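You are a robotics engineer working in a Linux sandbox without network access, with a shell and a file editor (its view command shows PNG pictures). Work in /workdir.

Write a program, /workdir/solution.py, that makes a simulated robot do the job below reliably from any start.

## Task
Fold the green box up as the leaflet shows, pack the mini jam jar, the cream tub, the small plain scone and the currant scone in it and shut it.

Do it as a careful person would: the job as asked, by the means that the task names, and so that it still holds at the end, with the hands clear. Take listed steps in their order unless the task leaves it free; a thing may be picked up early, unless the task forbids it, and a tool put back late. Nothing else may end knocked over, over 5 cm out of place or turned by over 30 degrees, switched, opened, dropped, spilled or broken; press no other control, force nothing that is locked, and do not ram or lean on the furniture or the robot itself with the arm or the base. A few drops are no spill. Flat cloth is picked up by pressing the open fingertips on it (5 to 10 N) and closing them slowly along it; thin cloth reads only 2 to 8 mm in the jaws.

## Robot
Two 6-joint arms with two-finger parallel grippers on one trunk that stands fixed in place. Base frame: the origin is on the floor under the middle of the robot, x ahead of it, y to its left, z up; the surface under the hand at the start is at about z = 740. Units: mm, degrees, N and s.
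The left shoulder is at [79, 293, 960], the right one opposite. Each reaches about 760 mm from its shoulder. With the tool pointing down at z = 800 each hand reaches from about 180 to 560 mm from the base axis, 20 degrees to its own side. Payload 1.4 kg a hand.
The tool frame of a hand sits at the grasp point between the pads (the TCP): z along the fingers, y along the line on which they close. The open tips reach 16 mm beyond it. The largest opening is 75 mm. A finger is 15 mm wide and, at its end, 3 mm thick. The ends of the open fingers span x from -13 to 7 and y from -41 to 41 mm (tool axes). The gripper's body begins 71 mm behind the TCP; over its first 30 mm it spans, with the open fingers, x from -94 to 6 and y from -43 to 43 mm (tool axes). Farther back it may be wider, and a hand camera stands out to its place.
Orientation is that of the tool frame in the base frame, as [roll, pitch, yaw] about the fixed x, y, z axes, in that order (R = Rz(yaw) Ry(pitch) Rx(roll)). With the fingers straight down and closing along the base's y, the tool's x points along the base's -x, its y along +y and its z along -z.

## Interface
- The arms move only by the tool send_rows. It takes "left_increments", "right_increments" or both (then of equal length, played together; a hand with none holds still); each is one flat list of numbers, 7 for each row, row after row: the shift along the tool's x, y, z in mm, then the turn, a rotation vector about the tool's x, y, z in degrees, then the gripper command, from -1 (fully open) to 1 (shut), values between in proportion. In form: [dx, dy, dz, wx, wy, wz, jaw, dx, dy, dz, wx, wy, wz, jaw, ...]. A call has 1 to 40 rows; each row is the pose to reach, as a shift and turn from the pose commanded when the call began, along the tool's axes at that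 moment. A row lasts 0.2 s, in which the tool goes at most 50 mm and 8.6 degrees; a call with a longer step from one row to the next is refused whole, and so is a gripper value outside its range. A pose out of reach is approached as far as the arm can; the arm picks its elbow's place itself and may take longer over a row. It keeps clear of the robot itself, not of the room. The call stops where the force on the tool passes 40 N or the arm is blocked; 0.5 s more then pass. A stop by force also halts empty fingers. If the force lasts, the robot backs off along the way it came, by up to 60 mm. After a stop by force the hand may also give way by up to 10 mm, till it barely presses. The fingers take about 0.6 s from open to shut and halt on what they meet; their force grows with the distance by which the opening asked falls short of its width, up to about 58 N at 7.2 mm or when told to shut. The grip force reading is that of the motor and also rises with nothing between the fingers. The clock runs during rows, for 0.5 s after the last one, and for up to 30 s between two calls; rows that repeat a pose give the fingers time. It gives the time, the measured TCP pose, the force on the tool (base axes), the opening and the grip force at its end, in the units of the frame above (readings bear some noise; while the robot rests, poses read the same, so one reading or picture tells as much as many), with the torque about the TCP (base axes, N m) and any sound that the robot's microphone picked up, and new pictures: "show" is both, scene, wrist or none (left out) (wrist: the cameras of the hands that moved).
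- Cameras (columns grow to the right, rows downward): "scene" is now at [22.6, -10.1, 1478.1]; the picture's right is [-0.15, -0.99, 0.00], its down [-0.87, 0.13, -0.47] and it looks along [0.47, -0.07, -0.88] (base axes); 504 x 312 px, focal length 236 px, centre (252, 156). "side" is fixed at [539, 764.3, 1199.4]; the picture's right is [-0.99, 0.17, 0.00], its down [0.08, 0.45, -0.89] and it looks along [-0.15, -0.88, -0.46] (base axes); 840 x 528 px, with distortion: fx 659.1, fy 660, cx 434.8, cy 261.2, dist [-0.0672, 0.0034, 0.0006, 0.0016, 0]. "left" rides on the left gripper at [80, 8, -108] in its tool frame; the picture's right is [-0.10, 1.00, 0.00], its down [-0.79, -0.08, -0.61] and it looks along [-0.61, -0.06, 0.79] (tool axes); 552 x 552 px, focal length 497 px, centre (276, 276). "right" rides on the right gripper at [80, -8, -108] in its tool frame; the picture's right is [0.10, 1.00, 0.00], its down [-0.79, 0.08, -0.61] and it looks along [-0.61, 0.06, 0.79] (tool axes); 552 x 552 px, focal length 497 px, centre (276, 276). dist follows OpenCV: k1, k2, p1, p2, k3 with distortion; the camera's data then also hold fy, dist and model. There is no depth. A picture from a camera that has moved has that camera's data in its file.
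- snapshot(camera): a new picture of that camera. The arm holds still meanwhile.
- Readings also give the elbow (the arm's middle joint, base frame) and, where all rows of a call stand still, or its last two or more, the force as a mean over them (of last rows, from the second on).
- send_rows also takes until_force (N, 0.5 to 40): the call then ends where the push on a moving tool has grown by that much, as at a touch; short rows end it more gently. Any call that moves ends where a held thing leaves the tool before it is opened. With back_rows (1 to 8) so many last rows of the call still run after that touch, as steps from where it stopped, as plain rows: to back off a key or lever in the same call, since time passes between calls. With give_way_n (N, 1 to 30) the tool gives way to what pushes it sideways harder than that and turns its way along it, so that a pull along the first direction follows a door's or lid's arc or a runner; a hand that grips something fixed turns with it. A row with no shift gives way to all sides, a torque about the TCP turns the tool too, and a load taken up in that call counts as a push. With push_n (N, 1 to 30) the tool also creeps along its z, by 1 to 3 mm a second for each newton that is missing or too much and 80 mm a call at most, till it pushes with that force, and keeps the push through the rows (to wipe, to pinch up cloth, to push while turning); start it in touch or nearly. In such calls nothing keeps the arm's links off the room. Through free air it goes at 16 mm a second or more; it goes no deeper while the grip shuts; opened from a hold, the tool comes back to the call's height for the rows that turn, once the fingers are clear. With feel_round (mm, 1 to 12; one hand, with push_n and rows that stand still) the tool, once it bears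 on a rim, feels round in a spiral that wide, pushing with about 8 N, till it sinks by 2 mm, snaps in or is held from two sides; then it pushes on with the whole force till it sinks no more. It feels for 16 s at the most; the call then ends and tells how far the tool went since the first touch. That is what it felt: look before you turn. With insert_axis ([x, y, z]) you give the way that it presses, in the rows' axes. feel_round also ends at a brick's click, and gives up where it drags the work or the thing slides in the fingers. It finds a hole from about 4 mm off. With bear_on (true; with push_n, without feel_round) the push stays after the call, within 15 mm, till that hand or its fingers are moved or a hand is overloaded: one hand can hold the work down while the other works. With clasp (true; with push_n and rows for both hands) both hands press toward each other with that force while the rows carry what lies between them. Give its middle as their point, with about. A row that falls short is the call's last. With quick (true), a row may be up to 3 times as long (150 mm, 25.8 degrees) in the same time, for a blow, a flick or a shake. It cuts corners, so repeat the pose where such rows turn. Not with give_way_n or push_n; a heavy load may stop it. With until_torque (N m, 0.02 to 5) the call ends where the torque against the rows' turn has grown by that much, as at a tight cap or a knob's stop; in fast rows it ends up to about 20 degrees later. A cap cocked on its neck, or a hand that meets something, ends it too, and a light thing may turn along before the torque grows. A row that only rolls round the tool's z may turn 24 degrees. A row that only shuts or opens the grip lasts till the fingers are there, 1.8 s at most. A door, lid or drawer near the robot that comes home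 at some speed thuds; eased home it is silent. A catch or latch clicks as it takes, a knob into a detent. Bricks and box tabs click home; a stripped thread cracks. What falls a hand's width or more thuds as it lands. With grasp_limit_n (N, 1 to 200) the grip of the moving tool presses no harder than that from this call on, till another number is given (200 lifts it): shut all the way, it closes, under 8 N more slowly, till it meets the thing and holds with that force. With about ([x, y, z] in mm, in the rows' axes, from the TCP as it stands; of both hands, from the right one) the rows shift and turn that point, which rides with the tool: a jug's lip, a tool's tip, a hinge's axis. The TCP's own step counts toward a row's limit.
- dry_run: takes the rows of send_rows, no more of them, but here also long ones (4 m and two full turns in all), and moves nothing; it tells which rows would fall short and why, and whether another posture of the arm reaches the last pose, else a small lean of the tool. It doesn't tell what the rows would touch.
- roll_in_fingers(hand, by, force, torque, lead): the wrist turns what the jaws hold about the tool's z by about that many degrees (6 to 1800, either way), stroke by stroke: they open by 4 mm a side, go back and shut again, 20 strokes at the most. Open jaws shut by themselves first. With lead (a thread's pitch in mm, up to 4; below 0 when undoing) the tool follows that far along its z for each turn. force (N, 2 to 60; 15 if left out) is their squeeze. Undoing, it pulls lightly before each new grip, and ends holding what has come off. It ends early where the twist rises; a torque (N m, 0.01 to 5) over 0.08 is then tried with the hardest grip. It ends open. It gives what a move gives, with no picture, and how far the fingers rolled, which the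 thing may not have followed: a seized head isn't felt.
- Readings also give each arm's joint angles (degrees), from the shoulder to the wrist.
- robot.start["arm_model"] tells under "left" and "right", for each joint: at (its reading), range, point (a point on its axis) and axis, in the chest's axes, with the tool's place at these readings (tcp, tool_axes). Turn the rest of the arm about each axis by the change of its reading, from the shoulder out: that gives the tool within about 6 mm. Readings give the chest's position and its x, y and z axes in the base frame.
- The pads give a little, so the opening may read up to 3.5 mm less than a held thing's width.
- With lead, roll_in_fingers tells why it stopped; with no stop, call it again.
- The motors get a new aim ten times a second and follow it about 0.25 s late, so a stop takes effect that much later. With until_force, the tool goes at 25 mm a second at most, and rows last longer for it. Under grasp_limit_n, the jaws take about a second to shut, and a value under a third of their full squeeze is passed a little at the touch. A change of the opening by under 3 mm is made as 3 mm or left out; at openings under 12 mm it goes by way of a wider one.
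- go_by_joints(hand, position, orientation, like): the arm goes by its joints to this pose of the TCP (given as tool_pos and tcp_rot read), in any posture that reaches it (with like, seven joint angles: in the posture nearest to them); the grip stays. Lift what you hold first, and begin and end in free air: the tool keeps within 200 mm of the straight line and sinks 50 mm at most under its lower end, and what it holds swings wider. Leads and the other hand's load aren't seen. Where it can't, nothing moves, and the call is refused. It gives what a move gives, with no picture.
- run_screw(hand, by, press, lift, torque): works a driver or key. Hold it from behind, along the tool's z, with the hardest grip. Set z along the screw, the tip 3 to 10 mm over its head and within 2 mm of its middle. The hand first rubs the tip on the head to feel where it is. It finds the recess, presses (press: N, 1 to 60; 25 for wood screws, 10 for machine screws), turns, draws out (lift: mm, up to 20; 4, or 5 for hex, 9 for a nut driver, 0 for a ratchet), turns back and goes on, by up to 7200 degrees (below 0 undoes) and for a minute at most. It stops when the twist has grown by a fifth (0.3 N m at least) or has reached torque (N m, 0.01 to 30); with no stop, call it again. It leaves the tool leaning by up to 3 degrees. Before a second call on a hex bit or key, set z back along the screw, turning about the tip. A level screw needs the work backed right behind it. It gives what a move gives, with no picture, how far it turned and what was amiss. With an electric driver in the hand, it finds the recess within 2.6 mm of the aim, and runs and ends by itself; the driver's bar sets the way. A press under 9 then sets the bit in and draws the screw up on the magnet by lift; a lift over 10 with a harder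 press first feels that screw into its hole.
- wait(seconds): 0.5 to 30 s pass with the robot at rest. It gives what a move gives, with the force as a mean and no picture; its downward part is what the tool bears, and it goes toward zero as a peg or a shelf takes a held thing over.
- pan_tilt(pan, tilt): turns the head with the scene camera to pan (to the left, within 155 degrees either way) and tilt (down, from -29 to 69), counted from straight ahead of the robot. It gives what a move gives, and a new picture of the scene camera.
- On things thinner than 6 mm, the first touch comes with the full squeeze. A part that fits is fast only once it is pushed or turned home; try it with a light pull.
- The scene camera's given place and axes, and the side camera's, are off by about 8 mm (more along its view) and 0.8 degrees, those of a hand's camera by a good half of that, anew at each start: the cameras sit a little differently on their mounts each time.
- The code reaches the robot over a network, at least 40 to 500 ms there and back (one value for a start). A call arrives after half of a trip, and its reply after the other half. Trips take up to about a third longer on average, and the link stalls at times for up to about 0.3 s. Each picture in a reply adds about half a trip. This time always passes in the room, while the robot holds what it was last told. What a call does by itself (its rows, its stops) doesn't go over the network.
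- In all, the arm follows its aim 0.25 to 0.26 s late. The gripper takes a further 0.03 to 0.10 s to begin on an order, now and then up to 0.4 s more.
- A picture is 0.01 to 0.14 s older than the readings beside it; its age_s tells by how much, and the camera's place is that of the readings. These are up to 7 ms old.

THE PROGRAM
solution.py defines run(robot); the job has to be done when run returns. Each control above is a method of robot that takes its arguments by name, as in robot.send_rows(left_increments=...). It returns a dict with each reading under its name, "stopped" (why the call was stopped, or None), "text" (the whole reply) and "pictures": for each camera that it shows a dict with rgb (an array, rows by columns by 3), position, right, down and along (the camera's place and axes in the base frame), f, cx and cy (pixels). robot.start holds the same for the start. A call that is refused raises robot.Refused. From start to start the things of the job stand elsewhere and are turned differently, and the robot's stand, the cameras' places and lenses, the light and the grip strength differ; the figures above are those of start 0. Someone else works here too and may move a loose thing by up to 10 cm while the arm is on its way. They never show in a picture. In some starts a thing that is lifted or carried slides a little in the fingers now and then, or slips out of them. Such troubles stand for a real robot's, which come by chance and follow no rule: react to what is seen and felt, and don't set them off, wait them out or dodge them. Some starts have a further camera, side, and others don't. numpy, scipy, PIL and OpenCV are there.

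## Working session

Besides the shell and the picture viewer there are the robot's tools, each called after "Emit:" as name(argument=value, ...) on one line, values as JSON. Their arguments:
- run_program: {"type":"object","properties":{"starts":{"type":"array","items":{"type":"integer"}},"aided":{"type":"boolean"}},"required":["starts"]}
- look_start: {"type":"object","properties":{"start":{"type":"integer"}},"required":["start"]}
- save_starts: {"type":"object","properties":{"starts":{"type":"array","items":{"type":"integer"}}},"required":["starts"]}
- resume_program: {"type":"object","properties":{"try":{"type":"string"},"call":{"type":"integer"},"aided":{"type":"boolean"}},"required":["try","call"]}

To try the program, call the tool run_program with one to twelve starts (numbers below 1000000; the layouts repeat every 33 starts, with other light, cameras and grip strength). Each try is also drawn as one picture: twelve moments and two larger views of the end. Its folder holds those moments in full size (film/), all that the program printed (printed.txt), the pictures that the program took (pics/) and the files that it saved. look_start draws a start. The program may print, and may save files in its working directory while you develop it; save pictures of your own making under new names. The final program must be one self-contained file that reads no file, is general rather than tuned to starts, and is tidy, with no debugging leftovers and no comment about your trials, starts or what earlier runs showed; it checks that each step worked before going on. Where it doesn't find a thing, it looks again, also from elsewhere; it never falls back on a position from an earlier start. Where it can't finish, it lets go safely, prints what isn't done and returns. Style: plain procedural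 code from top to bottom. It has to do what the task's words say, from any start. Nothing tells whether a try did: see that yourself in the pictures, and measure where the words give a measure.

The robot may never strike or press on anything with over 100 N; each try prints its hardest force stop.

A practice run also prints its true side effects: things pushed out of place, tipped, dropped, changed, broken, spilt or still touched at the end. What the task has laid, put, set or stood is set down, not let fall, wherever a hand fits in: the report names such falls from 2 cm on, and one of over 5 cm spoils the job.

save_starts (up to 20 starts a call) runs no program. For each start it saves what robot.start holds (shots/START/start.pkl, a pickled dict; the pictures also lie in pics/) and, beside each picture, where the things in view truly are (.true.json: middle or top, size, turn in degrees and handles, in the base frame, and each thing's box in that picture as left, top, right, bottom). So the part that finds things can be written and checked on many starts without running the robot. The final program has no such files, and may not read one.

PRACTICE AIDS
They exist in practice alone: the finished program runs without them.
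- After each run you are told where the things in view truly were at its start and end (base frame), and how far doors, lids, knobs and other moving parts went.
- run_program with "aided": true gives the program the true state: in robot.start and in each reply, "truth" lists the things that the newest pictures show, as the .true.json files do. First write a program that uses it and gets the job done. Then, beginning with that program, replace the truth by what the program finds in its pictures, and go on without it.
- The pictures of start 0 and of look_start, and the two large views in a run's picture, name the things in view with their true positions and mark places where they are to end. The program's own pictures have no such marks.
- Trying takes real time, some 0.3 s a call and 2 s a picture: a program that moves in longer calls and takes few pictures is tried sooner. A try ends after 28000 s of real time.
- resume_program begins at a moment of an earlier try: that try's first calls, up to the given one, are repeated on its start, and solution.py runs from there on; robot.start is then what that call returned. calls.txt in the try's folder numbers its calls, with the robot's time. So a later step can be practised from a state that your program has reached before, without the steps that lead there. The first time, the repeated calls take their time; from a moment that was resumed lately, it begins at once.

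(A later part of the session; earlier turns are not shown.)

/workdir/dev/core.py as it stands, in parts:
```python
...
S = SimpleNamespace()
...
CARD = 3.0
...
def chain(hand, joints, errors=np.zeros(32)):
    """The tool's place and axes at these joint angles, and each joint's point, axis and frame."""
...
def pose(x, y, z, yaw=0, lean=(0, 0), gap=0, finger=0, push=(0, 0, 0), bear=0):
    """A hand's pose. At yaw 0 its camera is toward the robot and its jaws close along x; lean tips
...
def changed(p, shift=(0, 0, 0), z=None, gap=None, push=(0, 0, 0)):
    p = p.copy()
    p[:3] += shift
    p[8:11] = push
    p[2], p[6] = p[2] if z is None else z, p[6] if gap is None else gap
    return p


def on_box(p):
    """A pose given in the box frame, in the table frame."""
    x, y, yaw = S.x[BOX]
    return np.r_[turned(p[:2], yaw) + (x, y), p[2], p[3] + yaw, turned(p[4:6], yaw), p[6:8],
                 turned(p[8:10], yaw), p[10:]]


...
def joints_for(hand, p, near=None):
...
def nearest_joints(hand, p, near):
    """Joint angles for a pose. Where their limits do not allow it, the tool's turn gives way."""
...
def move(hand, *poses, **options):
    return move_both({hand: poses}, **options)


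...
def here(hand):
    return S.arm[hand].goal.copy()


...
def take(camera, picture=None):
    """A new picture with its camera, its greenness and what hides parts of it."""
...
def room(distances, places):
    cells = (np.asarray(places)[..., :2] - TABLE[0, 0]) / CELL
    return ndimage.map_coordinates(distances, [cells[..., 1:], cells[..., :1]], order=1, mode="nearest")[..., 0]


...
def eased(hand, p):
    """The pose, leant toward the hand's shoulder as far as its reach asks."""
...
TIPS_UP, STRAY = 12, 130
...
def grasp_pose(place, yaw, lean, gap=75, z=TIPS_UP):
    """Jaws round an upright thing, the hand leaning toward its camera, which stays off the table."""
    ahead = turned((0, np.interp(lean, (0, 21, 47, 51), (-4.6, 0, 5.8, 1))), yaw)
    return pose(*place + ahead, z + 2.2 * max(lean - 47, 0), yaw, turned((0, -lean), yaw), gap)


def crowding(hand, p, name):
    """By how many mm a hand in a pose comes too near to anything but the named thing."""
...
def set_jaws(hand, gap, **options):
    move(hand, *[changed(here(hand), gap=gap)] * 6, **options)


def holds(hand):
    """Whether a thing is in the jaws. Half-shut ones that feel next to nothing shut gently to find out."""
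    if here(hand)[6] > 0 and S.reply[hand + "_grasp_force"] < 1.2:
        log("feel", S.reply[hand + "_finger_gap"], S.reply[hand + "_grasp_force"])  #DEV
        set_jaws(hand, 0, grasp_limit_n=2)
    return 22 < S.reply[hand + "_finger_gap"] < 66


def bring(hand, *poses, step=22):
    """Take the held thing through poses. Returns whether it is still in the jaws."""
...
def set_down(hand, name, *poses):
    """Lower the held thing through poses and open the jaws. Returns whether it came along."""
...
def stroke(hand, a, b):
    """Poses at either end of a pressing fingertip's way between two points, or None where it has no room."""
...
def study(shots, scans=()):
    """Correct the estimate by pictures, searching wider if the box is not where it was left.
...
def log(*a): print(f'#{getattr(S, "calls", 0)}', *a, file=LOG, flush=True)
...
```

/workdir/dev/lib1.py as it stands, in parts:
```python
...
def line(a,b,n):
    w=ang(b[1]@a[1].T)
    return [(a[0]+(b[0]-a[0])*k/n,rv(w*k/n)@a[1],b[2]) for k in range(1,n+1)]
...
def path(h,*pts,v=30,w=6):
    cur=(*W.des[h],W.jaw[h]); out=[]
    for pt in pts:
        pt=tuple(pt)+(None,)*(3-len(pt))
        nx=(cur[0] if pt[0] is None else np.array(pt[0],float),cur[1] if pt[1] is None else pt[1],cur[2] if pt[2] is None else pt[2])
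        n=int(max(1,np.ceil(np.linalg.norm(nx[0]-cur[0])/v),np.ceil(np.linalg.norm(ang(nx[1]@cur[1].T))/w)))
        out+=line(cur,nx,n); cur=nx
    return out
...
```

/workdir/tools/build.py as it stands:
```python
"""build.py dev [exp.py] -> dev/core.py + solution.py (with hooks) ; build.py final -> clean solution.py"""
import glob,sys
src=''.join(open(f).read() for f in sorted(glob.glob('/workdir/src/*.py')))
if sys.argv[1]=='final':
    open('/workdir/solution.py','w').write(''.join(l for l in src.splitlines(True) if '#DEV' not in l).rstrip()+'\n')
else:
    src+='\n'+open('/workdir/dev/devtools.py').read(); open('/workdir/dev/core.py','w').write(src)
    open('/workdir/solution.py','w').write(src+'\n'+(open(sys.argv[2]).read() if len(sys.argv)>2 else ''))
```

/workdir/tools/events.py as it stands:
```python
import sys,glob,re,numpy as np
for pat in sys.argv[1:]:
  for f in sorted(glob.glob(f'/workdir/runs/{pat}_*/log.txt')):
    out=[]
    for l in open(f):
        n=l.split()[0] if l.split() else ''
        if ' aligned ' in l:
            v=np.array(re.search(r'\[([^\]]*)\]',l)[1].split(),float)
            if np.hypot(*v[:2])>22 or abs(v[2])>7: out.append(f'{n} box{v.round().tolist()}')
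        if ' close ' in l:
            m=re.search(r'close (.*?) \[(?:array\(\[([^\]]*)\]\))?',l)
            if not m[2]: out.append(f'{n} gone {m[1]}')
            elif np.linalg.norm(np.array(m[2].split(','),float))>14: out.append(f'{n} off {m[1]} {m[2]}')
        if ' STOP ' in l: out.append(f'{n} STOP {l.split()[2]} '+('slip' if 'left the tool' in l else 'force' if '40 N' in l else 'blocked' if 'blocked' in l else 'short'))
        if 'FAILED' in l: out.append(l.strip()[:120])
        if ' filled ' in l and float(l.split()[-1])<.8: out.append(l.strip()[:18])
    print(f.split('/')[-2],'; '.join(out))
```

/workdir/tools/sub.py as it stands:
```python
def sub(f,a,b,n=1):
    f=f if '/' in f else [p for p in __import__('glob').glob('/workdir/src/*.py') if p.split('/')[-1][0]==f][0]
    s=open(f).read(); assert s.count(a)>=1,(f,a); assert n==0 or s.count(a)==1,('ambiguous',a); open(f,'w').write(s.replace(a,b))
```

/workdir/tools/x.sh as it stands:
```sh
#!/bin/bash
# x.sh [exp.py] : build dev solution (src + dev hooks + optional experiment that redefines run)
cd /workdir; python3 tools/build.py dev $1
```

```bash
cd /workdir && cat src/g_fold.py
```

```text
# ---------------------------------------------------------------- poses and looks for the folding

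def folded(angles):
    """The estimate with some creases set otherwise."""
    x = S.x.copy()
    x[[CREASE[name] for name in angles]] = list(angles.values())
    return x


def on_panel(angles, name, point, off=0):
    """Where a point of the flat blank lies, so far off its panel's middle plane, and the panel's axes."""
    rotations, shifts = panel_frames(folded(angles))
    k = NAMES.index(name)
    return rotations[k] @ (*point, off) + shifts[k], rotations[k]


def touch(angles, name, point, off, yaw, lean, force=0, gap=0, finger=0):
    """A fingertip at a point of a panel, pushing it the way it folds."""
    place, axes = on_panel(angles, name, point, off)
    return pose(*place, yaw + S.x[BOX][2], turned(lean, S.x[BOX][2]), gap, finger, axes[:, 2] * force)


def astride(angles, name, point, heading, flip, gap=0):
    """The jaws on either face of a panel, the hand lying in its plane toward a heading."""
    place, axes = on_panel(angles, name, point)
    along, across = -np.array([cos(heading), sin(heading), 0]), flip * np.array([-sin(heading), cos(heading), 0])
    return pose_of(place, axes @ np.c_[across, np.cross(along, across), along], gap)


def box_shift(x, y, z):
    return np.r_[turned((x, y), S.x[BOX][2]), z]


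def agreement(shots, x):
    """About how many more square mm of green than of other colours the box would cover in pictures."""
    rotations, shifts = panel_frames(x)
    total = 0
    for shot in shots:
        mask = np.zeros(shot.green.shape, np.uint8)
        for k, name in enumerate(NAMES):
            corners = np.array(PANELS[name][3]) @ rotations[k][:, :2].T + shifts[k]
            cv2.fillPoly(mask, [np.int32(np.clip(project(shot, corners) - 0.5, -4000, 4000) * 8)], 1, shift=3)
        covered = (mask > shot.hidden)
        scale = np.linalg.norm(shot.eye - (*x[BOX][:2], 0)) / shot.f
        total += (2 * np.count_nonzero(shot.green[covered] > 0.13) - covered.sum()) * scale ** 2
    return total


def scan(shots, index, values, cost):
    """The one value for some entries of the estimate that fits the pictures best. Leaving the present
    value has a cost for each unit."""
    x, scores = S.x.copy(), []
    for value in values:
        x[index] = value
        scores.append(agreement(shots, x) - min(cost * abs(value - S.x[index[0]]), 1200))
    return values[np.argmax(scores)]


def align(shots, scans, reach):
    """Bring the estimate near enough to the pictures for the fit by edges. Each scan names creases and
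    the range that they may be in; reach is how far the box may have slid."""
    expected = S.x.copy()
    for share in (1, 0.5, 0.25):
        for *names, low, high in scans:
            index = [CREASE[name] for name in names]
            S.x[index] = expected[index]
            S.x[index] = scan(shots, index, np.arange(low, high + 1, 3), 80)
            expect(index, None, 3, afresh=True)
        for k, span in zip(range(BOX.start, BOX.stop), (reach, reach, reach / 3)):
            S.x[k] = scan(shots, [k], S.x[k] + np.linspace(-span, span, 11) * share, 0)
    log("aligned", S.x[BOX] - expected[BOX], [(s[0], round(expected[CREASE[s[0]]]), round(crease(s[0]))) for s in scans])  #DEV
    expect(BOX, None, [4, 4, 1.2])


def study(shots, scans=()):
    """Correct the estimate by pictures, searching wider if the box is not where it was left.
    Returns whether any of them fits."""
    before = S.x.copy(), S.cov.copy()
    note_study(shots, scans)  #DEV
    for reach in (15, 60, 120, 0):
        align(shots, scans, reach)
        fitted = False
        for shot in shots:
            aim_camera(shot)
            fitted = fit_box(shot) or fitted
        if fitted:
            compare()  #DEV
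            return True
        S.x, S.cov = before[0].copy(), before[1].copy()
    return False


def glance(*scans, hands=()):
    """Look at the box with the head and with any hands that stand by. Returns the head's picture."""
    for pan in HEAD_PANS:
        shots = [head_shot(pan)]
        keep_truth()  #DEV
        shots += [take(hand) for hand in hands]
        keep_truth(True)  #DEV
        if study(shots, scans):
            return shots[0]
    raise Failed("the box is not to be made out")


def standby_pose(hand):
    """Beside the box, with a view of its walls or, once it is packed, of its lid."""
    s = SIDE[hand]
    if len(S.packed) == len(THINGS):
        return on_box(pose(s * 225, -25, 190, s * 80, (s * 42, -6), 75))
    return on_box(pose(s * 205, -35, 150, s * 75, (s * 6, 0), 75))


def stand_by(hand):
    if np.linalg.norm((here(hand) - standby_pose(hand))[:7]) > 25:
        travel(hand, standby_pose(hand), 150)
    if S.arm[hand].unsure:
        jump(hand, standby_pose(hand))


def inspect(hand, *scans):
    """Look at the box with the head and, from beside it, with a hand."""
    stand_by(hand)
    glance(*scans, hands=[hand])


def let_go(hand, gap, shift=(0, 0, 70)):
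    """Ease off, open the jaws, and leave by a shift in the box frame."""
    p = changed(here(hand), gap=gap)
    move(hand, changed(here(hand)), p, p, p, changed(p, box_shift(*shift)), step=20)


def grips_card(hand):
    return 0.9 < S.reply[hand + "_finger_gap"] < 8


# ---------------------------------------------------------------- front and back wall

def press_floor(brace=0, meanwhile=None):
    """Hold the floor down with the left hand, bracing it toward the robot by some newtons. The right
    hand may take up the load as the floor sinks: meanwhile gives its pose for each share of it."""
    p, shares = on_box(pose(-28, 20, 3, -4, (-20, 8))), (0.15, 0.3, 0.45, 0.6, 0.8, 1)
    if np.linalg.norm(tip("left") - p[:3]) > 14:
        travel("left", changed(p, z=10 + 44 * sin(crease("floor"))), 120)
        move("left", p, step=5)
        paths = {"left": [changed(p, push=share * box_shift(0, -brace, -22)) for share in shares]}
        if meanwhile:
            paths["right"] = [meanwhile(min(share / 0.45, 1)) for share in shares]
        move_both(paths, step=14)
        state("left", "floor")  #DEV
    expect_crease("floor", 0, 0)


def draw_up_ear(hand, tilt):
    """Nothing gets under the flat blank, so an ear is drawn up by the friction at its edge."""
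    s, name = SIDE[hand], hand + " back ear"

    def at_edge(angle, inward=0, up=0):
        p = touch({name: angle}, name, (s * 157.4, 89), -0.5, 0, (s * (tilt - 0.6 * angle), -pitch))
        return changed(p, 0.08 * pitch * Z, push=on_panel({name: angle}, name, (0, 0))[1] @ (-s * inward, 0, up))

    for pitch in range(0, 25, 4):
        if reaches(hand, at_edge(35), margin=8):
            break
    log("pitch", pitch)  #DEV
    travel(hand, changed(at_edge(0), box_shift(s * 6, 0, 12)), 100)
    move(hand, changed(at_edge(0), box_shift(s * 4, 0, 0), push=-4 * Z), at_edge(0, 6.5, -6), step=5)
    state(hand, "edge")  #DEV
    move(hand, *[at_edge(a, 6.5, min(a / 18, 0.8)) for a in range(0, 43, 7)], step=10, spin=5)
    peek("lifted", hand)  #DEV
    move(hand, *[changed(here(hand), box_shift(s * x, 0, z)) for x, z in ((0, 0), (15, 20), (40, 30))], step=15)
    expect_crease(name, 10, 7)


def fold_back_ear(hand):
    """Get under a back ear and press it flat, so that it stays upright."""
    s, name = SIDE[hand], hand + " back ear"

    def at(angle, force=0):
        out, off, tilt = (np.interp(angle, (0, 50, 120), v) for v in ((47, 42, 42), (-8, -3, -3), (50, 40, 18)))
        p = touch({name: angle}, name, (s * (EAR_X + out), 100), off, s * angle / 8.5, (s * tilt, -10), force)
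        return changed(p, z=max(p[2], 3), push=p[8:11])

    travel(hand, changed(at(0), box_shift(s * 30, 0, 30)), 110)
    move(hand, changed(at(0), box_shift(s * 25, 0, 5)), changed(at(0), box_shift(s * 15, 0, 0)), at(0), step=9)
    move(hand, *[at(a, a / 70) for a in range(15, 170, 15)], at(172, 3), at(172, 3), step=14)
    peek("flat", hand)  #DEV
    move(hand, at(150, 1), at(120), at(90), changed(at(85), box_shift(s * 10, 0, 60)), step=20)
    expect_crease(name, 90, 3)
    expect(CREASE["back"], None, 0.2 * crease("back"))
    inspect(hand, (name, -12, 110))
    return crease(name) > 60


def ear_grip(ear, angle, lean, gap=0, force=0):
    """The jaws on the left or right back ear, with the back wall at an angle."""
    y, z = turned((40, 33), angle) + (WALL_Y, CARD / 2)
    return on_box(pose(SIDE[ear] * EAR_X, y, z, 0, (0, lean), gap, push=-force * Z))


def longest_stroke(hand, ear):
    """By how much a hand can turn the back wall in one grip: from its reach to its camera's lowest."""
    leans = [lean for lean in range(-30, 3) if reaches(hand, ear_grip(ear, crease("back"), lean), margin=10)]
    return max(leans, default=-30) + 57


def swing_back_wall(hand, ear, end):
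    """Take the back wall by an ear and turn it up. Returns the hand's pose for each angle."""
    start, lean = crease("back"), min(longest_stroke(hand, ear) - 57, max(end - crease("back") - 51, -12))

    def at(angle, gap=0, force=0):
        return ear_grip(ear, angle, lean - (angle - start), gap, force)

    for _ in range(3):
        travel(hand, changed(ear_grip(ear, start, lean - 12, 36), box_shift(0, -15, 70)), 150)
        move(hand, at(start, 36), step=20)
        set_jaws(hand, 0)
        state(hand, "ear")  #DEV
        if grips_card(hand):
            move(hand, *[at(a, 0, 4.5) for a in np.linspace(start, end, 5)[1:]], step=10, spin=5)
            peek("swung", "scene")  #DEV
            return at
        let_go(hand, 36, (0, -15, 70))
        inspect(hand)
    raise Failed("the back wall's ear could not be gripped")


def bend_back_wall(hand, ear, end):
    """Bend the back wall so that it keeps a part of the angle."""
    end = min(end, crease("back") + longest_stroke(hand, ear))
    at, stays = swing_back_wall(hand, ear, end), 0.6 * (end - 14)
    move(hand, at(stays + 8, 0, 2), step=10, spin=5)
    let_go(hand, 36, (0, -20, 70))
    expect_crease("back", stays - 2, 3)


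def fold_first_ear():
    press_floor()
    inspect("right")
    for tilt in (14, 12, 16, 13, 15, 11, 17, 14):
        press_floor()
        draw_up_ear("right", tilt)
        inspect("right")
        if crease("right back ear") > 7 and fold_back_ear("right"):
            break
    else:
        raise Failed("no ear of the flat box could be lifted")
    let_go("left", 0)
    aside, short, askew = S.sites["front wall"] - S.x[BOX]
    if abs(aside) > 20 or short > 12 or abs(askew) > 7:
        bring_blank(S.sites["front wall"])


def start_back_wall():
    """Bend the back wall by its first ear. The blank then rocks back and lifts its front."""
    hand = "right" if longest_stroke("right", "right") > 38 else "left"
    log("strokes", [longest_stroke(h, "right") for h in HANDS])  #DEV
    rest(OTHER[hand])
    for end in (51, 56, 60):
        bend_back_wall(hand, "right", end)
        expect_crease("floor", crease("back"), 3)
        inspect(hand, ("back", "floor", 0, 40))
        if crease("floor") > 12:
            return
    raise Failed("the back wall does not stay bent")


def rock_back():
    """Tip the blank back on its lid, which lifts its front off the table."""
    p = on_box(pose(40, 150, 5, 0, (15, -25)))
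    travel("right", changed(p, z=60), 130)
    move("right", p, changed(p, z=60), step=12)
    expect_crease("floor", crease("back"), 3)
    inspect("right", ("floor", 0, 30))


def fold_front_wall():
    """Get a finger under the front wall and press it over so far that it stays upright."""
    def at(angle, force=0):
        gap, x, y = (np.interp(angle, (25, 90, 150), v) for v in ((72, 42, 32), (22, 26, 26), (-38, -31, -29)))
        off = -2 - 19 * sin(max(90 + y - angle, 0))
        return touch({"floor": 0, "front": angle}, "front", (34, -WALL_Y - 47), off, 88, (x, y), force, gap, -1)

    for _ in range(4):
        start = max(crease("front") - 8, 22)
        if start > 22:
            press_floor(3.5)
        elif crease("floor") < 12:
            rock_back()
        travel("right", changed(at(start), box_shift(0, -34, 42)), 130)
        move("right", at(start), step=14)
        if start == 22:
            press_floor(3.5, lambda share: at(22 + 6 * share, 1.6 * share))
        expect_crease("front", start + 3, 6)
        glance()
        peek("pressed", "scene"); state("right")  #DEV
        angle, force = sweep("right", at, start + 6, 165, 1.9, 11)
        if 135 < angle < 156:
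            angle, force = sweep("right", at, angle, 163, force, 17)
        peek("over", "scene")  #DEV
        farthest = tip("right")
        move("right", *[at(a, force * (a - 90) / 80) for a in (150, 130, 110, 90)], at(75),
             changed(at(75), box_shift(0, -25, 45)), step=20)
        let_go("left", 0, (0, 0, 120))
        stand_by("left")
        expect_crease("front", 86, 3)
        expect_crease("floor", crease("back"), 3)
        for hand in HANDS:
            expect_crease(hand + " front ear", -36, 6)
        inspect("right", ("floor", 0, 30), ("front", 0, 100), ("left front ear", "right front ear", -45, 6))
        _, y, z = to_box(farthest)
        stays = min(0.6 * (np.degrees(np.arctan2(z - CARD, -WALL_Y - y)) - 13), crease("front"))
        log("stays", stays)  #DEV
        if stays > 77:
            return
        expect_crease("front", stays, 4)
    raise Failed("the front wall does not stay up")


def front_grip(hand, angles, gap=0, force=0):
    s = SIDE[hand]
    return changed(astride(angles, "front", (s * 58, -100), s * 18 - 90, s, gap), push=-force * Z)


def carry_box(hand, site):
    """Take the box, which a hand holds by its front wall, to a site and hold it down there. A long way
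    leads round by the front, to keep the lid off what stands behind."""
    upright = {"floor": 0, "front": 88}
    way = [changed(front_grip(hand, upright), 6 * Z)]
    expect(BOX, site)
    way.append(changed(front_grip(hand, upright), 6 * Z))
    if abs(way[1][0] - way[0][0]) > 40:
        way[1:1] = [changed(p, -45 * Y) for p in way]
    move(hand, *way, front_grip(hand, upright), front_grip(hand, upright, 0, 7), step=10)
    expect_crease("floor", 0, 0.5)
    expect_crease("front", 88, 1.5)
    inspect(OTHER[hand], ("back", 5, 65))


def hold_front(hand, site):
    """Take the box by its front wall and hold it down at a site."""
    for _ in range(3):
        p = front_grip(hand, {}, 40)
        p[3:6] = front_grip(hand, {"front": min(crease("front"), 100 - crease("floor"))})[3:6]
        travel(hand, changed(p, -60 * tool_pose(p)[1][:, 2]), 160)
        move(hand, p, step=20)
        set_jaws(hand, 0)
        state(hand, "front")  #DEV
        if grips_card(hand):
            carry_box(hand, site)
            return
        let_go(hand, 40)
        inspect(hand, ("floor", 0, 30), ("front", 50, 100))
    raise Failed("the front wall could not be gripped")


# ---------------------------------------------------------------- ears and side walls

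def fold_front_ear(hand):
    s, name = SIDE[hand], hand + " front ear"

    def at(angle, force=0):
        return touch({name: angle}, name, (s * (EAR_X + 42), -103), -5, s * (angle / 4.9 - 20), (s * 12, -8), force)

    for _ in range(3):
        start = min(crease(name), 60)
        travel(hand, at(start - 25), 120)
        move(hand, *[at(a, np.clip((a - start) / 70, 0, 2.5)) for a in np.arange(start - 20, 170, 15)],
             at(172, 2.5), at(172, 2.5), step=14)
        peek("flat", hand)  #DEV
        move(hand, at(150, 1), at(120), at(90), changed(at(85), z=110), step=20)
        expect_crease(name, 94, 3)
        inspect(hand, (name, -42, 110))
        if crease(name) > 70:
            return
    raise Failed(f"the {name} does not stay in")


def flap_pose(hand, outer, curl, roll, gap=0, force=0, out=36, y=-5, pitch=32, off=None):
    """One fingertip on the back of a side's inner wall. The side is up by outer and bent over by curl."""
    s, top = SIDE[hand], min(max(curl / 2, curl - 13), 90)
    off = -4 - 26 * np.tan(np.radians(max(0, 100 - roll - outer - curl))) if off is None else off
    place, axes = on_panel({hand + " outer": outer, hand + " top": top, hand + " inner": curl - top, "floor": 0},
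                           hand + " inner", (s * (INNER_X + out), y), off)
    gap = np.clip((105 - s * to_box(place)[0]) / cos(roll), 0, 70) if gap is None else gap
    tool = turn(Z * S.x[BOX][2]) @ turn(Y * s * roll) @ turn(X * pitch) @ FINGERS_DOWN
    return pose_of(place, tool, gap, -s, axes[:, 2] * force)


def low_lean(hand):
    """How far a hand may lean out while it is low beside the box."""
    return 50 if room(S.air_room, on_box(pose(SIDE[hand] * 315, 20, 0))) > 70 else 34


def raise_side(hand):
    """Bend a side up so that it stays off the table. The other hand lifts the box to let a finger under."""
    s, holder = SIDE[hand], OTHER[hand]

    def at(outer, curl=0, force=0, off=None, lean=50):
        return flap_pose(hand, outer, curl, lean, 0, force, 42, 0, 28, off)

    for _ in range(3):
        low, under = changed(here(holder)), changed(at(0, off=0, lean=low_lean(hand)), 6.5 * Z)
        move(holder, low, changed(low, 45 * Z), step=15)
        travel(hand, changed(under, box_shift(s * 36, 0, 5)), 115)
        move(hand, under, step=14)
        move(holder, low, changed(low, push=-12 * Z), step=12)
        move(hand, *[at(a, a / 4, a / 75) for a in (25, 37, 50, 62, 75, 88)], step=15)
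        peek("up", "scene")  #DEV
        move(hand, at(65, 10, 0.3), at(38), changed(at(33), box_shift(s * 25, 0, 0)),
             changed(at(33), box_shift(s * 25, 0, 90)), step=20)
        expect_crease(hand + " outer", 40, 3)
        inspect(hand, (hand + " outer", 0, 60))
        if crease(hand + " outer") > 25:
            return
    raise Failed(f"the {hand} side does not stay up")


def roll_side(hand):
    """Stand a side up and roll its inner wall over the ears, till the open jaws are astride both."""
    start = flap_pose(hand, crease(hand + " outer") - 6, 0, (low_lean(hand) + 50) / 2, 45)
    travel(hand, changed(start, box_shift(SIDE[hand] * 25, 0, 0)), 150)
    move(hand, flap_pose(hand, crease(hand + " outer") - 2, 0, 50, 45), step=20)
    for stage in ((65, 4, 50, 45, 0.6), (90, 25, 48, 52, 2), (90, 60, 42, 52, 3), (90, 90, 30, None, 3.5),
                  (90, 105, 24, None, 4), (90, 125, 17, None, 4), (90, 150, 6, None, 3)):
        move(hand, flap_pose(hand, *stage), step=12, spin=4)
        peek(stage[:2], "scene+" + hand)  #DEV


def seat_pose(hand, z, gap, force=0, inward=0):
    """The jaws astride a side wall, with the palm over its top and the camera clear of the platform."""
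    point = SIDE[hand] * (99.5 - inward), np.clip(PLATFORM_Y + 236 - S.x[BOX][1], 10, 24), z
    return on_box(pose_of(point, turn(X * 41) @ FINGERS_DOWN, gap, 0, -force * Z, 82))


def seat_side(hand):
    """Pinch the inner wall home and press on the top till its tabs click into the floor."""
    move(hand, seat_pose(hand, 32, 38, inward=14), seat_pose(hand, 17, 36, inward=12), step=12)
    for _ in range(3):
        move(hand, *[seat_pose(hand, 17, 0)] * 6, grasp_limit_n=200)
        move(hand, *[seat_pose(hand, 17, 0)] * 2, grasp_limit_n=6)
        state(hand, "pinched")  #DEV
        heard = ""
        for force in (12, 17, 21, 24):
            move(hand, seat_pose(hand, 14, 0, force), step=8)
            state(hand, force)  #DEV
            heard += S.reply.get("heard") or ""
            if "click" in heard:
                break
        move(hand, seat_pose(hand, 14, 0, 8), step=10, grasp_limit_n=200)
        peek("seated", "scene+" + hand)  #DEV
        if "click" in heard:
            for part, angle in (("outer", 90), ("top", 90), ("inner", 90), ("front ear", 90), ("back ear", 90)):
                expect_crease(f"{hand} {part}", angle, 1)
            return
        move(hand, seat_pose(hand, 20, 0), *[seat_pose(hand, 20, 22, inward=5)] * 3, step=10)
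    raise Failed(f"the {hand} side wall does not lock")


def fold_left():
    """Fold the left ears in and bend the back wall and the left side up, while the right hand holds the box."""
    hold_front("right", S.sites["left ears"])
    fold_front_ear("left")
    if not any(fold_back_ear("left") for _ in range(3)):
        raise Failed("the left back ear does not stay in")
    for _ in range(4):
        bend_back_wall("left", "left", 96)
        inspect("left", ("back", 10, 70))
        if crease("back") > max(33, 87 - longest_stroke("right", "right")):
            break
    if np.linalg.norm(S.sites["sides"] - S.sites["left ears"]) > 5:
        carry_box("right", S.sites["sides"])
    raise_side("left")
    let_go("right", 40, (20, 0, 90))
    inspect("right", ("floor", 0, 45))


def fold_right():
    hold_front("left", S.sites["sides"])
    fold_front_ear("right")
    raise_side("right")


def stand_back_wall():
    """Turn the back wall upright and hold the box down by it, which frees the left hand."""
    for _ in range(3):
        at = swing_back_wall("right", "right", 89)
        if not move("right", at(89, 0, 15), step=10, again=False):
            move("right", at(89, 0, 11), step=10)
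        expect_crease("back", 87, 3)
        let_go("left", 40, (-20, 0, 90))
        inspect("left", ("left outer", 25, 70))
        if crease("back") > 85:
            return
        move("right", at(89, 0, 4.5), at(52, 0, 3), step=10, spin=5)
        let_go("right", 36, (0, -20, 70))
        expect_crease("back", 42, 4)
        inspect("right", ("floor", 0, 45), ("back", 20, 65))
        hold_front("left", S.sites["sides"])
    raise Failed("the back wall does not come upright")


def lock_sides():
    roll_side("left")
    seat_side("left")
    let_go("right", 36, (0, -10, 70))
    inspect("right", ("right outer", 25, 70))
    save("one")  #DEV
    roll_side("right")
    seat_side("right")
    for hand in HANDS:
        move(hand, seat_pose(hand, 18, 0))
        let_go(hand, 30, (0, -20, 100))
        stand_by(hand)
    inspect("right")


def fold_box():
    for step in (fold_first_ear, start_back_wall, fold_front_wall, fold_left, fold_right, stand_back_wall,
                 lock_sides):
        step()
        save(step.__name__)  #DEV
```

```bash
cd /workdir && ls runs/119_start689 | head -30; ls runs | tail -12; python3 tools/events.py 119 2>/dev/null | cut -c1-200 | head -60; cat dev/sim.py | head -120
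```

```text
cal.pkl
calls.txt
failed.pkl
film
film.png
log.txt
moves.txt
pics
printed.txt
solution.py
116_start683
117_start2113
117_start2120
117_start2129
117_start664
117_start683
117_start689
118_start689
119_start689
119_start722
119_start755
119_start788
119_start689 #41 STOP carry/bring slip; #50 FAILED <run_path>.Failed: the first scone is not to be seen ['run:2254', 'get_ready:1448', 'bring_blank:1428', 'clea
119_start722 #54 STOP grip/set_jaws slip; #107 STOP bring_blank/drag blocked; #108 STOP bring_blank/drag blocked; #119 STOP bring_blank/drag blocked; #120 STOP bring_blank/drag blocked
119_start755 #401 STOP grip/set_jaws slip
119_start788 #349 STOP lock_sides/seat_side short; #350 STOP lock_sides/seat_side short; #431 STOP pack_next/bring slip; #437 filled 0.0; #481 box[-26.0, 12.0, 1.0]; #490 FAILED Refused: it found no w
"""kinematic stand-in: sim.py [ready|all] layouts... ; oracle vision, checks clearances of every row"""
import sys; sys.path.insert(0,'/workdir/dev')
import pickle,types,traceback,os,time
os.environ['OMP_NUM_THREADS']=os.environ['OPENBLAS_NUM_THREADS']='1'
import numpy as np, core as C, world
from core import *
L=pickle.load(open('/workdir/dev/layouts.pkl','rb'))
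MAPS=pickle.load(open('/workdir/dev/maps.pkl','rb')); LEAF=pickle.load(open('/workdir/dev/leaf.pkl','rb'))
EYE=np.array([10,22,738.]); W=types.SimpleNamespace(); VERB=os.environ.get('V')
SKIP={'where','bend','plan_rows','move','move_both','<dictcomp>','<listcomp>','<genexpr>','plan','flag','check','nearest_joints','note_bend','<lambda>'}
def where():
    f=[f.name for f in traceback.extract_stack() if f.name not in SKIP]; return '/'.join(f[-2:])
def flag(kind,v,extra=''):
    k=(kind,where())
    if k not in W.flags or v<W.flags[k][0]: W.flags[k]=(round(v),extra)
def leaf_gap(P): return np.minimum(easel(P,W.leaf),easel(P,np.array([W.stand[0]-505,W.stand[1]+165,0.])))
def easel(P,q):
    l=np.c_[turned(P[:,:2]-q[:2],-q[2]),P[:,2]]; f=np.c_[l[:,0],l[:,1]*sin(32.5)+l[:,2]*cos(32.5),l[:,1]*cos(32.5)-l[:,2]*sin(32.5)]
    d=lambda p,hi: np.linalg.norm(np.maximum(np.maximum(-p,p-hi),0),axis=1)-np.maximum(np.minimum(p,hi-p)[:,:2].min(1),0)*(np.maximum(-p,p-hi)[:,2]<1)
    return np.minimum(d(l,np.array([420,190,3])),d(f,np.array([420,297,3])))
_map=C.map_room
def map_room(shot):
    _map(shot); S.__dict__.update(MAPS.get(W.k,{}))
def call(name,**kw):
    S.calls+=1; W.rows+=len(kw.get('left_increments',kw.get('right_increments',[])))//7
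    for h in HANDS:
        g=S.arm[h].goal[6]
        if g<45:
            near=[n for n,p in W.things.items() if np.linalg.norm(p-S.arm[h].goal[:2])<20 and S.arm[h].goal[2]<25]
            if near and W.gap[h]>50: W.held[h]=near[0]
        else: W.held[h]=None
        if W.held[h]: W.things[W.held[h]]=S.arm[h].goal[:2].copy()
        W.gap[h]=g; S.reply[h+'_finger_gap']=45 if W.held[h] else max(g,2); S.reply[h+'_grasp_force']=3 if W.held[h] else 0
    S.reply['heard']='click'
    return dict(stopped=None,text='',pictures={'scene':None})
_plan=C.plan_rows
def plan(hand,poses,step,spin):
    rows=_plan(hand,poses,step,spin); o=OTHER[hand]; so=body_spheres(o,S.arm[o].joints,S.arm[o].goal[6]); w=where()
    both=w.endswith(('rest','drag')); cloud=panel_cloud(S.x)[::3] if w.endswith(('travel','rest','bring')) and crease('back')>5 else None
    for r in rows[::2]+rows[-1:]:
        p=r[1]; sp=body_spheres(hand,r[2],45 if W.held[hand] else p[6]); at=p[:6].round().tolist()
        if W.held[hand]: sp=np.r_[[[*p[:2],p[2]+9,24]],sp]
        v=platform_room(sp)
        if v<8: flag('platform',v,at)
        v=clear_arms(sp,so)
        if v<10 and not both: flag('arms',v,at)
        for n,(lo,hi) in W.boxes.items():
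            v=(np.linalg.norm(np.maximum(np.maximum(lo-sp[:,:3],sp[:,:3]-hi),0),axis=1)-sp[:,3]).min()
            if v<(15 if n=='wall' else 6): flag(n.split()[0],v,(n,at))
        v=(leaf_gap(sp)-sp[:,3]).min()
        if v<10: flag('leaflet',v,at)
        for n,q in W.things.items():
            if n==W.held[hand] or np.linalg.norm(q-p[:2])<30 and ('pick' in w or 'grip' in w or 'set_' in w or 'pack_next' in w): continue
            v=(np.hypot(np.maximum(np.linalg.norm(sp[:,:2]-q,axis=1)-25,0),np.maximum(sp[:,2]-42,0))-sp[:,3]).min()
            if v<3 and n not in S.packed: flag('thing',v,(n,q.round().tolist(),at))
        if cloud is not None and np.linalg.norm(p[:3]-poses[-1][:3])>25 and np.linalg.norm(p[:3]-S.arm[hand].goal[:3])>25:
            v=(np.linalg.norm(sp[:-7,None,:3]-cloud,axis=2)-sp[:-7,3:]).min()
            if v<3: flag('card',v,(to_box(p[:3]).round().tolist()))
    if crease('back')>5 or crease('right back ear')>50:
        c=panel_cloud(S.x); v=leaf_gap(c).min()
        if v<12: flag('box-leaflet',v,S.x[BOX].round().tolist())
    return rows
def bend(h,p,miss):
    b=np.linalg.norm(miss[3:6])/0.3
    if b>2 and not where().endswith(('travel','rest')) or b>25: flag('bend',-b,(h,p[:6].round().tolist()))
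def plan_view(shot,places,z):
    w=world.wood(W.stand,EYE,places); return types.SimpleNamespace(wood=w,seen=np.ones_like(w),card=np.zeros_like(w),busy=np.zeros_like(w))
def take(*a,**k): return types.SimpleNamespace(eye=EYE)
def locate_blank(): C.rest(); W.box[2]=wrap(W.box[2]); S.x[BOX]=W.box; return take()
def find_things(names): C.rest(); S.things.update({n:W.things[n]+W.rng.normal(0,3,2) for n in names})
_drag=C.drag
def drag(goal):
    _drag(goal); new=W.box+(goal-S.x[BOX])*W.rng.uniform(0.7,1.2,2)[[0,0,1]]+W.rng.normal(0,1,3)*(3,3,1); W.drags+=1
    for t in np.linspace(0,1,5):
        b=W.box+(new-W.box)*t; pts=turned(OUTLINE,b[2])+b[:2]
        for n,q in W.things.items():
            v=np.linalg.norm(pts-q,axis=1).min()-25
            if v<3: flag('blank-thing',v,n)
        v=leaf_gap(np.c_[pts,0*pts[:,0]+1.5]).min()
        if v<8 and t>0: flag('blank-leaflet',v,b.round().tolist())
        for n,(lo,hi) in W.boxes.items():
            v=np.linalg.norm(np.maximum(np.maximum(lo[:2]-pts,pts-hi[:2]),0),axis=1).min()
            if v<5 and t>0 and lo[2]==0: flag('blank-'+n.split()[0],v,b.round().tolist())

    W.box=new
_park=C.park
def park(name,barred): W.parks+=1; _park(name,barred)
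def study(shots,scans=()):
    if crease('right back ear')==10: S.x[CREASE['right back ear']]=11
    return True
def log(*a):
    if VERB: print(*a)
    if a[0]=='site': W.site=[tuple(v.astype(int).tolist()) for v in a[1].values()]
    if a[0]=='strokes': W.site.append(a[1])
    if a[0]=='pair' and np.linalg.norm((a[1][0]-a[1][1])[:2])<230: flag('pair',np.linalg.norm((a[1][0]-a[1][1])[:2]),(W.box.round(),a[1]))
C.__dict__.update(map_room=map_room,call=call,plan_rows=plan,note_bend=bend,plan_view=plan_view,take=take,locate_blank=locate_blank,find_things=find_things,spot_all=lambda s,p,names:(S.things.update({n:W.things[n]+W.rng.normal(0,3,2) for n in names}),[])[1],drag=drag,park=park,study=study,log=log,
    fit_box=lambda *c:True,fit_fingertips=lambda s:0,keep_truth=lambda *a:0,spot_closely=lambda h,n,*a:W.things[n].copy(),still_there=lambda *a:True,tip=lambda h:S.arm[h].goal[:3],state=lambda *a:0,peek=lambda *a:0,save=lambda n:0,note_move=lambda p:0,note_room=lambda *a:0,compare=lambda *a:0,
    filled=lambda slot:(C.rest(),True)[1],note_failure=lambda:0)
def start(k,seed=0):
    st=dict(pickle.load(open(f'/workdir/shots/{k%33}/start.pkl','rb'))); set_up(types.SimpleNamespace(start=st)); l=L[k%33]; W.rng=np.random.default_rng(k*100+seed)
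    for h in HANDS: S.x[ARM[h]:ARM[h]+6]=W.rng.normal(0,1,6)*(.3,.3,.3,1.3,1.5,2.5)+(0,0,0,-2.5,0,0)
    W.stand,W.box,W.things=l['stand'],l['box'].astype(float),{n:p.astype(float) for n,p in l['things'].items()}
    W.boxes={n:(np.array(a),np.array(b)) for n,(a,b) in world.boxes(W.stand).items() if 'leaf' not in n}; W.k=k%33; W.leaf=LEAF.get(k%33,np.array([200,640,0.])); W.flags={}; W.held=dict.fromkeys(HANDS); W.gap=dict.fromkeys(HANDS,75); W.drags=W.parks=W.rows=0; W.site=None
def show(k,err=''):
    print(k,'site',W.site,'drags',W.drags,'parks',W.parks,'rows',W.rows,'calls',S.calls,err)
    for (kind,w),(v,e) in W.flags.items(): print('   ',kind,w,v,str(e).replace('.0',''))
def one(k,mode):
    start(k); err=''
    try:
        C.get_ready()
        if mode=='all': C.fold_box(); C.pack(); C.shut()
    except Failed as e: err=f'FAILED {e} '+'/'.join(f.name for f in traceback.extract_tb(sys.exc_info()[2])[1:] if f.name not in SKIP)
    if VERB: print({n:p.round() for n,p in W.things.items()})
    show(k,err); sys.stdout.flush()
if __name__=='__main__':
    import multiprocessing as M
    ks=[int(a) for a in sys.argv[2:]] or range(33)
    with M.Pool(2) as P: P.starmap(one,[(k,sys.argv[1]) for k in ks],1)
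```

```bash
cd /workdir && cp -r src src_119 && cat > /tmp/ed1.py <<'EOF'
import sys; sys.path.insert(0,'tools')
from sub import sub
sub('a','import re\n','import itertools\nimport re\n')
sub('c','''    joints = joints_for(hand, p)[0]
    place, axes = chain(hand, joints)[:2]
    angles''','''    joints = nearest_joints(hand, p, joints_for(hand, p)[0])
    place, axes = chain(hand, joints)[:2]
    angles''')
sub('f','''def route(hand, p, height):
    """Poses that lead up to a height, across, and down to a pose."""
    start, end = (changed(q, z=max(q[2], height)) for q in (here(hand), p))
    count = int(np.linalg.norm(end[:3] - start[:3]) / 80) + 2
    return [eased(hand, q) for q in np.linspace(start, end, count)] + [p]
''','''def line(start, end, step):
    return np.linspace(start, end, int(np.linalg.norm(end[:3] - start[:3]) / step) + 2)


def route(hand, p, height):
    """Poses that lead up to a height, across, and down to a pose."""
    start, end = (changed(q, z=max(q[2], height)) for q in (here(hand), p))
    return [eased(hand, q) for q in line(start, end, 80)] + [p]
''')
sub('f','"scone": (41, 3)}','"scone": (41.5, 3)}')
sub('f','TIPS_UP, STRAY = 12, 130','TIPS_UP, LIFTED, STRAY = 12, 40, 130')
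sub('f','''    """Whether a thing is in the jaws. Half-shut ones that feel next to nothing shut gently to find out."""
    if here(hand)[6] > 0 and S.reply[hand + "_grasp_force"] < 1.2:
        log("feel", S.reply[hand + "_finger_gap"], S.reply[hand + "_grasp_force"])  #DEV
        set_jaws(hand, 0, grasp_limit_n=2)
    return 22 < S.reply[hand + "_finger_gap"] < 66
''','''    """Whether a thing is in the jaws. Those that feel next to nothing shut a little farther to find out."""
    for _ in range(2):
        if here(hand)[6] > 0 and S.reply[hand + "_grasp_force"] < 1.2:
            log("feel", S.reply[hand + "_finger_gap"], S.reply[hand + "_grasp_force"])  #DEV
            set_jaws(hand, S.reply[hand + "_finger_gap"] - 3.2)
    return S.reply[hand + "_grasp_force"] >= 1.2 and 30 < S.reply[hand + "_finger_gap"] < 66
''')
sub('f','''        if holds(hand) and S.reply[hand + "_finger_gap"] > 33 and bring(hand, changed(p, z=58), step=12):
            S.held = hand, name, p
            return True
    set_jaws(hand, 75, grasp_limit_n=200)
''','''        if bring(hand, changed(p, z=LIFTED), step=12):
            S.held = hand, name, p
            return True
    set_jaws(hand, 75, grasp_limit_n=200)
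''')
sub('f','''def carry(hand, name, p):
    """Carry the held thing to above a pose, no higher than need be."""
    for height in (66, 100, 160):
        poses = route(hand, changed(p, z=height), height)
        if all(crowding(hand, changed(q, gap=50), name) < 8 for q in poses[1:-2]):
            break
    return bring(hand, *poses)
''','''def free_to_carry(hand, name, p):
    """Whether both the hand and the thing in it have room in a pose."""
    near = [np.linalg.norm(p[:2] - place) < 66 for other, place in S.things.items() if other != name]
    if p[2] < 64 and any(near) or p[2] < 150 and room(S.air_room, p) < 38:
        return False
    return crowding(hand, changed(p, gap=50), name) < 8


def carry(hand, name, p):
    """Carry the held thing to above a pose. It goes round what is in the way rather than high over it."""
    way = (p - here(hand))[:3] * (1, 1, 0)
    aside = np.cross(Z, way) / max(np.linalg.norm(way), 1)
    for height, detour in [*itertools.product((LIFTED, 66, 100), (0, 60, -60, 130, -130)), (160, 0)]:
        start, end = changed(here(hand), z=height), changed(p, z=height)
        middle = changed((start + end) / 2, detour * aside)
        poses = [*line(start, middle, 45), *line(middle, end, 45)[1:]]
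        if all(free_to_carry(hand, name, eased(hand, q)) for q in poses[1:-1]):
            break
    log("carry", height, detour, round(np.linalg.norm(way)))  #DEV
    return bring(hand, *[eased(hand, q) for q in poses])
''')
sub('f','''    bring(hand, *poses[:-1], changed(poses[-1], 12 * Z), step=12)
''','''    bring(hand, *poses[:-1], changed(poses[-1], 12 * Z), step=12)
''')
sub('f','''def stroke(hand, a, b):
    """Poses at either end of a pressing fingertip's way between two points, or None where it has no room."""''','''def stroke(hand, a, b, most_lean):
    """Poses at either end of a pressing fingertip's way between two points, or None where it has no room."""''')
sub('f','''        if all(q[1] > S.table_front + 25 and crowding(hand, q, None) < 12
''','''        if all(q[1] > S.table_front + 25 and np.linalg.norm(q[4:6]) < most_lean and crowding(hand, q, None) < 12
''')
sub('f','''    for left, right in sorted(pairs, key=lambda pair: -np.linalg.norm(pair[0][0] - pair[1][0])):
        pair = {"left": stroke("left", *left), "right": stroke("right", *right)}
''','''    pairs.sort(key=lambda pair: -np.linalg.norm(pair[0][0] - pair[1][0]))
    for most_lean, (left, right) in itertools.product((62, 90), pairs):
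        pair = {"left": stroke("left", *left, most_lean), "right": stroke("right", *right, most_lean)}
''')
sub('h','''    beside, over, p = (grasp_pose(place, 0, lean, z=z) for place, z in (
        ((side * 235, -25), 98), ((slot[0], min(slot[1], -5)), 98), (slot, TIPS_UP + CARD + 1)))
    over[4] = p[4] = -8 * np.round(slot[0] / 45)
    beside, over, p = on_box(beside), on_box(over), on_box(p)
    carry(hand, name, beside)
    bring(hand, beside, over)
    if set_down(hand, name, changed(p, z=58), p):
        move(hand, changed(over, gap=here(hand)[6]), changed(beside, z=140), step=25)
    return name
''','''    beside, edge, over, p = (grasp_pose(place, 0, lean, z=z) for place, z in (
        ((side * 225, -25), 66), ((side * 160, -25), 98), ((slot[0], min(slot[1], -5)), 98),
        (slot, TIPS_UP + CARD + 1)))
    over[4] = p[4] = -8 * np.round(slot[0] / 45)
    if carry(hand, name, on_box(beside)):
        study([take("scene")])
    beside, edge, over, p = map(on_box, (beside, edge, over, p))
    bring(hand, edge, over)
    if set_down(hand, name, changed(p, z=58), p):
        move(hand, changed(over, gap=here(hand)[6]), changed(beside, z=140), step=25)
    return name
''')
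EOF
python3 /tmp/ed1.py && tools/x.sh && grep -h "^.*pair" runs/11[5-9]_*/log.txt | python3 -c "
import sys,re
import numpy as np
L=[]
for l in sys.stdin:
    n=re.findall(r'-?\d+\.?\d*',l.split('pair')[1])
    if len(n)==12:
        n=list(map(float,n)); L.append(max(np.hypot(n[4],n[5]),np.hypot(n[10],n[11])))
print(np.sort(np.round(L)))
"
```

```text
[25. 25. 25. 25. 25. 25. 25. 25. 25. 25. 25. 25. 25. 25. 25. 25. 25. 25.
 25. 25. 25. 25. 25. 25. 25. 25. 25. 25. 25. 25. 25. 25. 25. 25. 25. 25.
 25. 25. 25. 25. 25. 25. 25. 26. 28. 31. 31. 32. 32. 32. 32. 32. 32. 32.
 32. 32. 32. 32. 32. 32. 32. 32. 32. 32. 32. 32. 32. 32. 32. 32. 32. 32.
 32. 32. 32. 32. 32. 32. 34. 35. 35. 35. 35. 35. 43. 54. 76. 77.]
```

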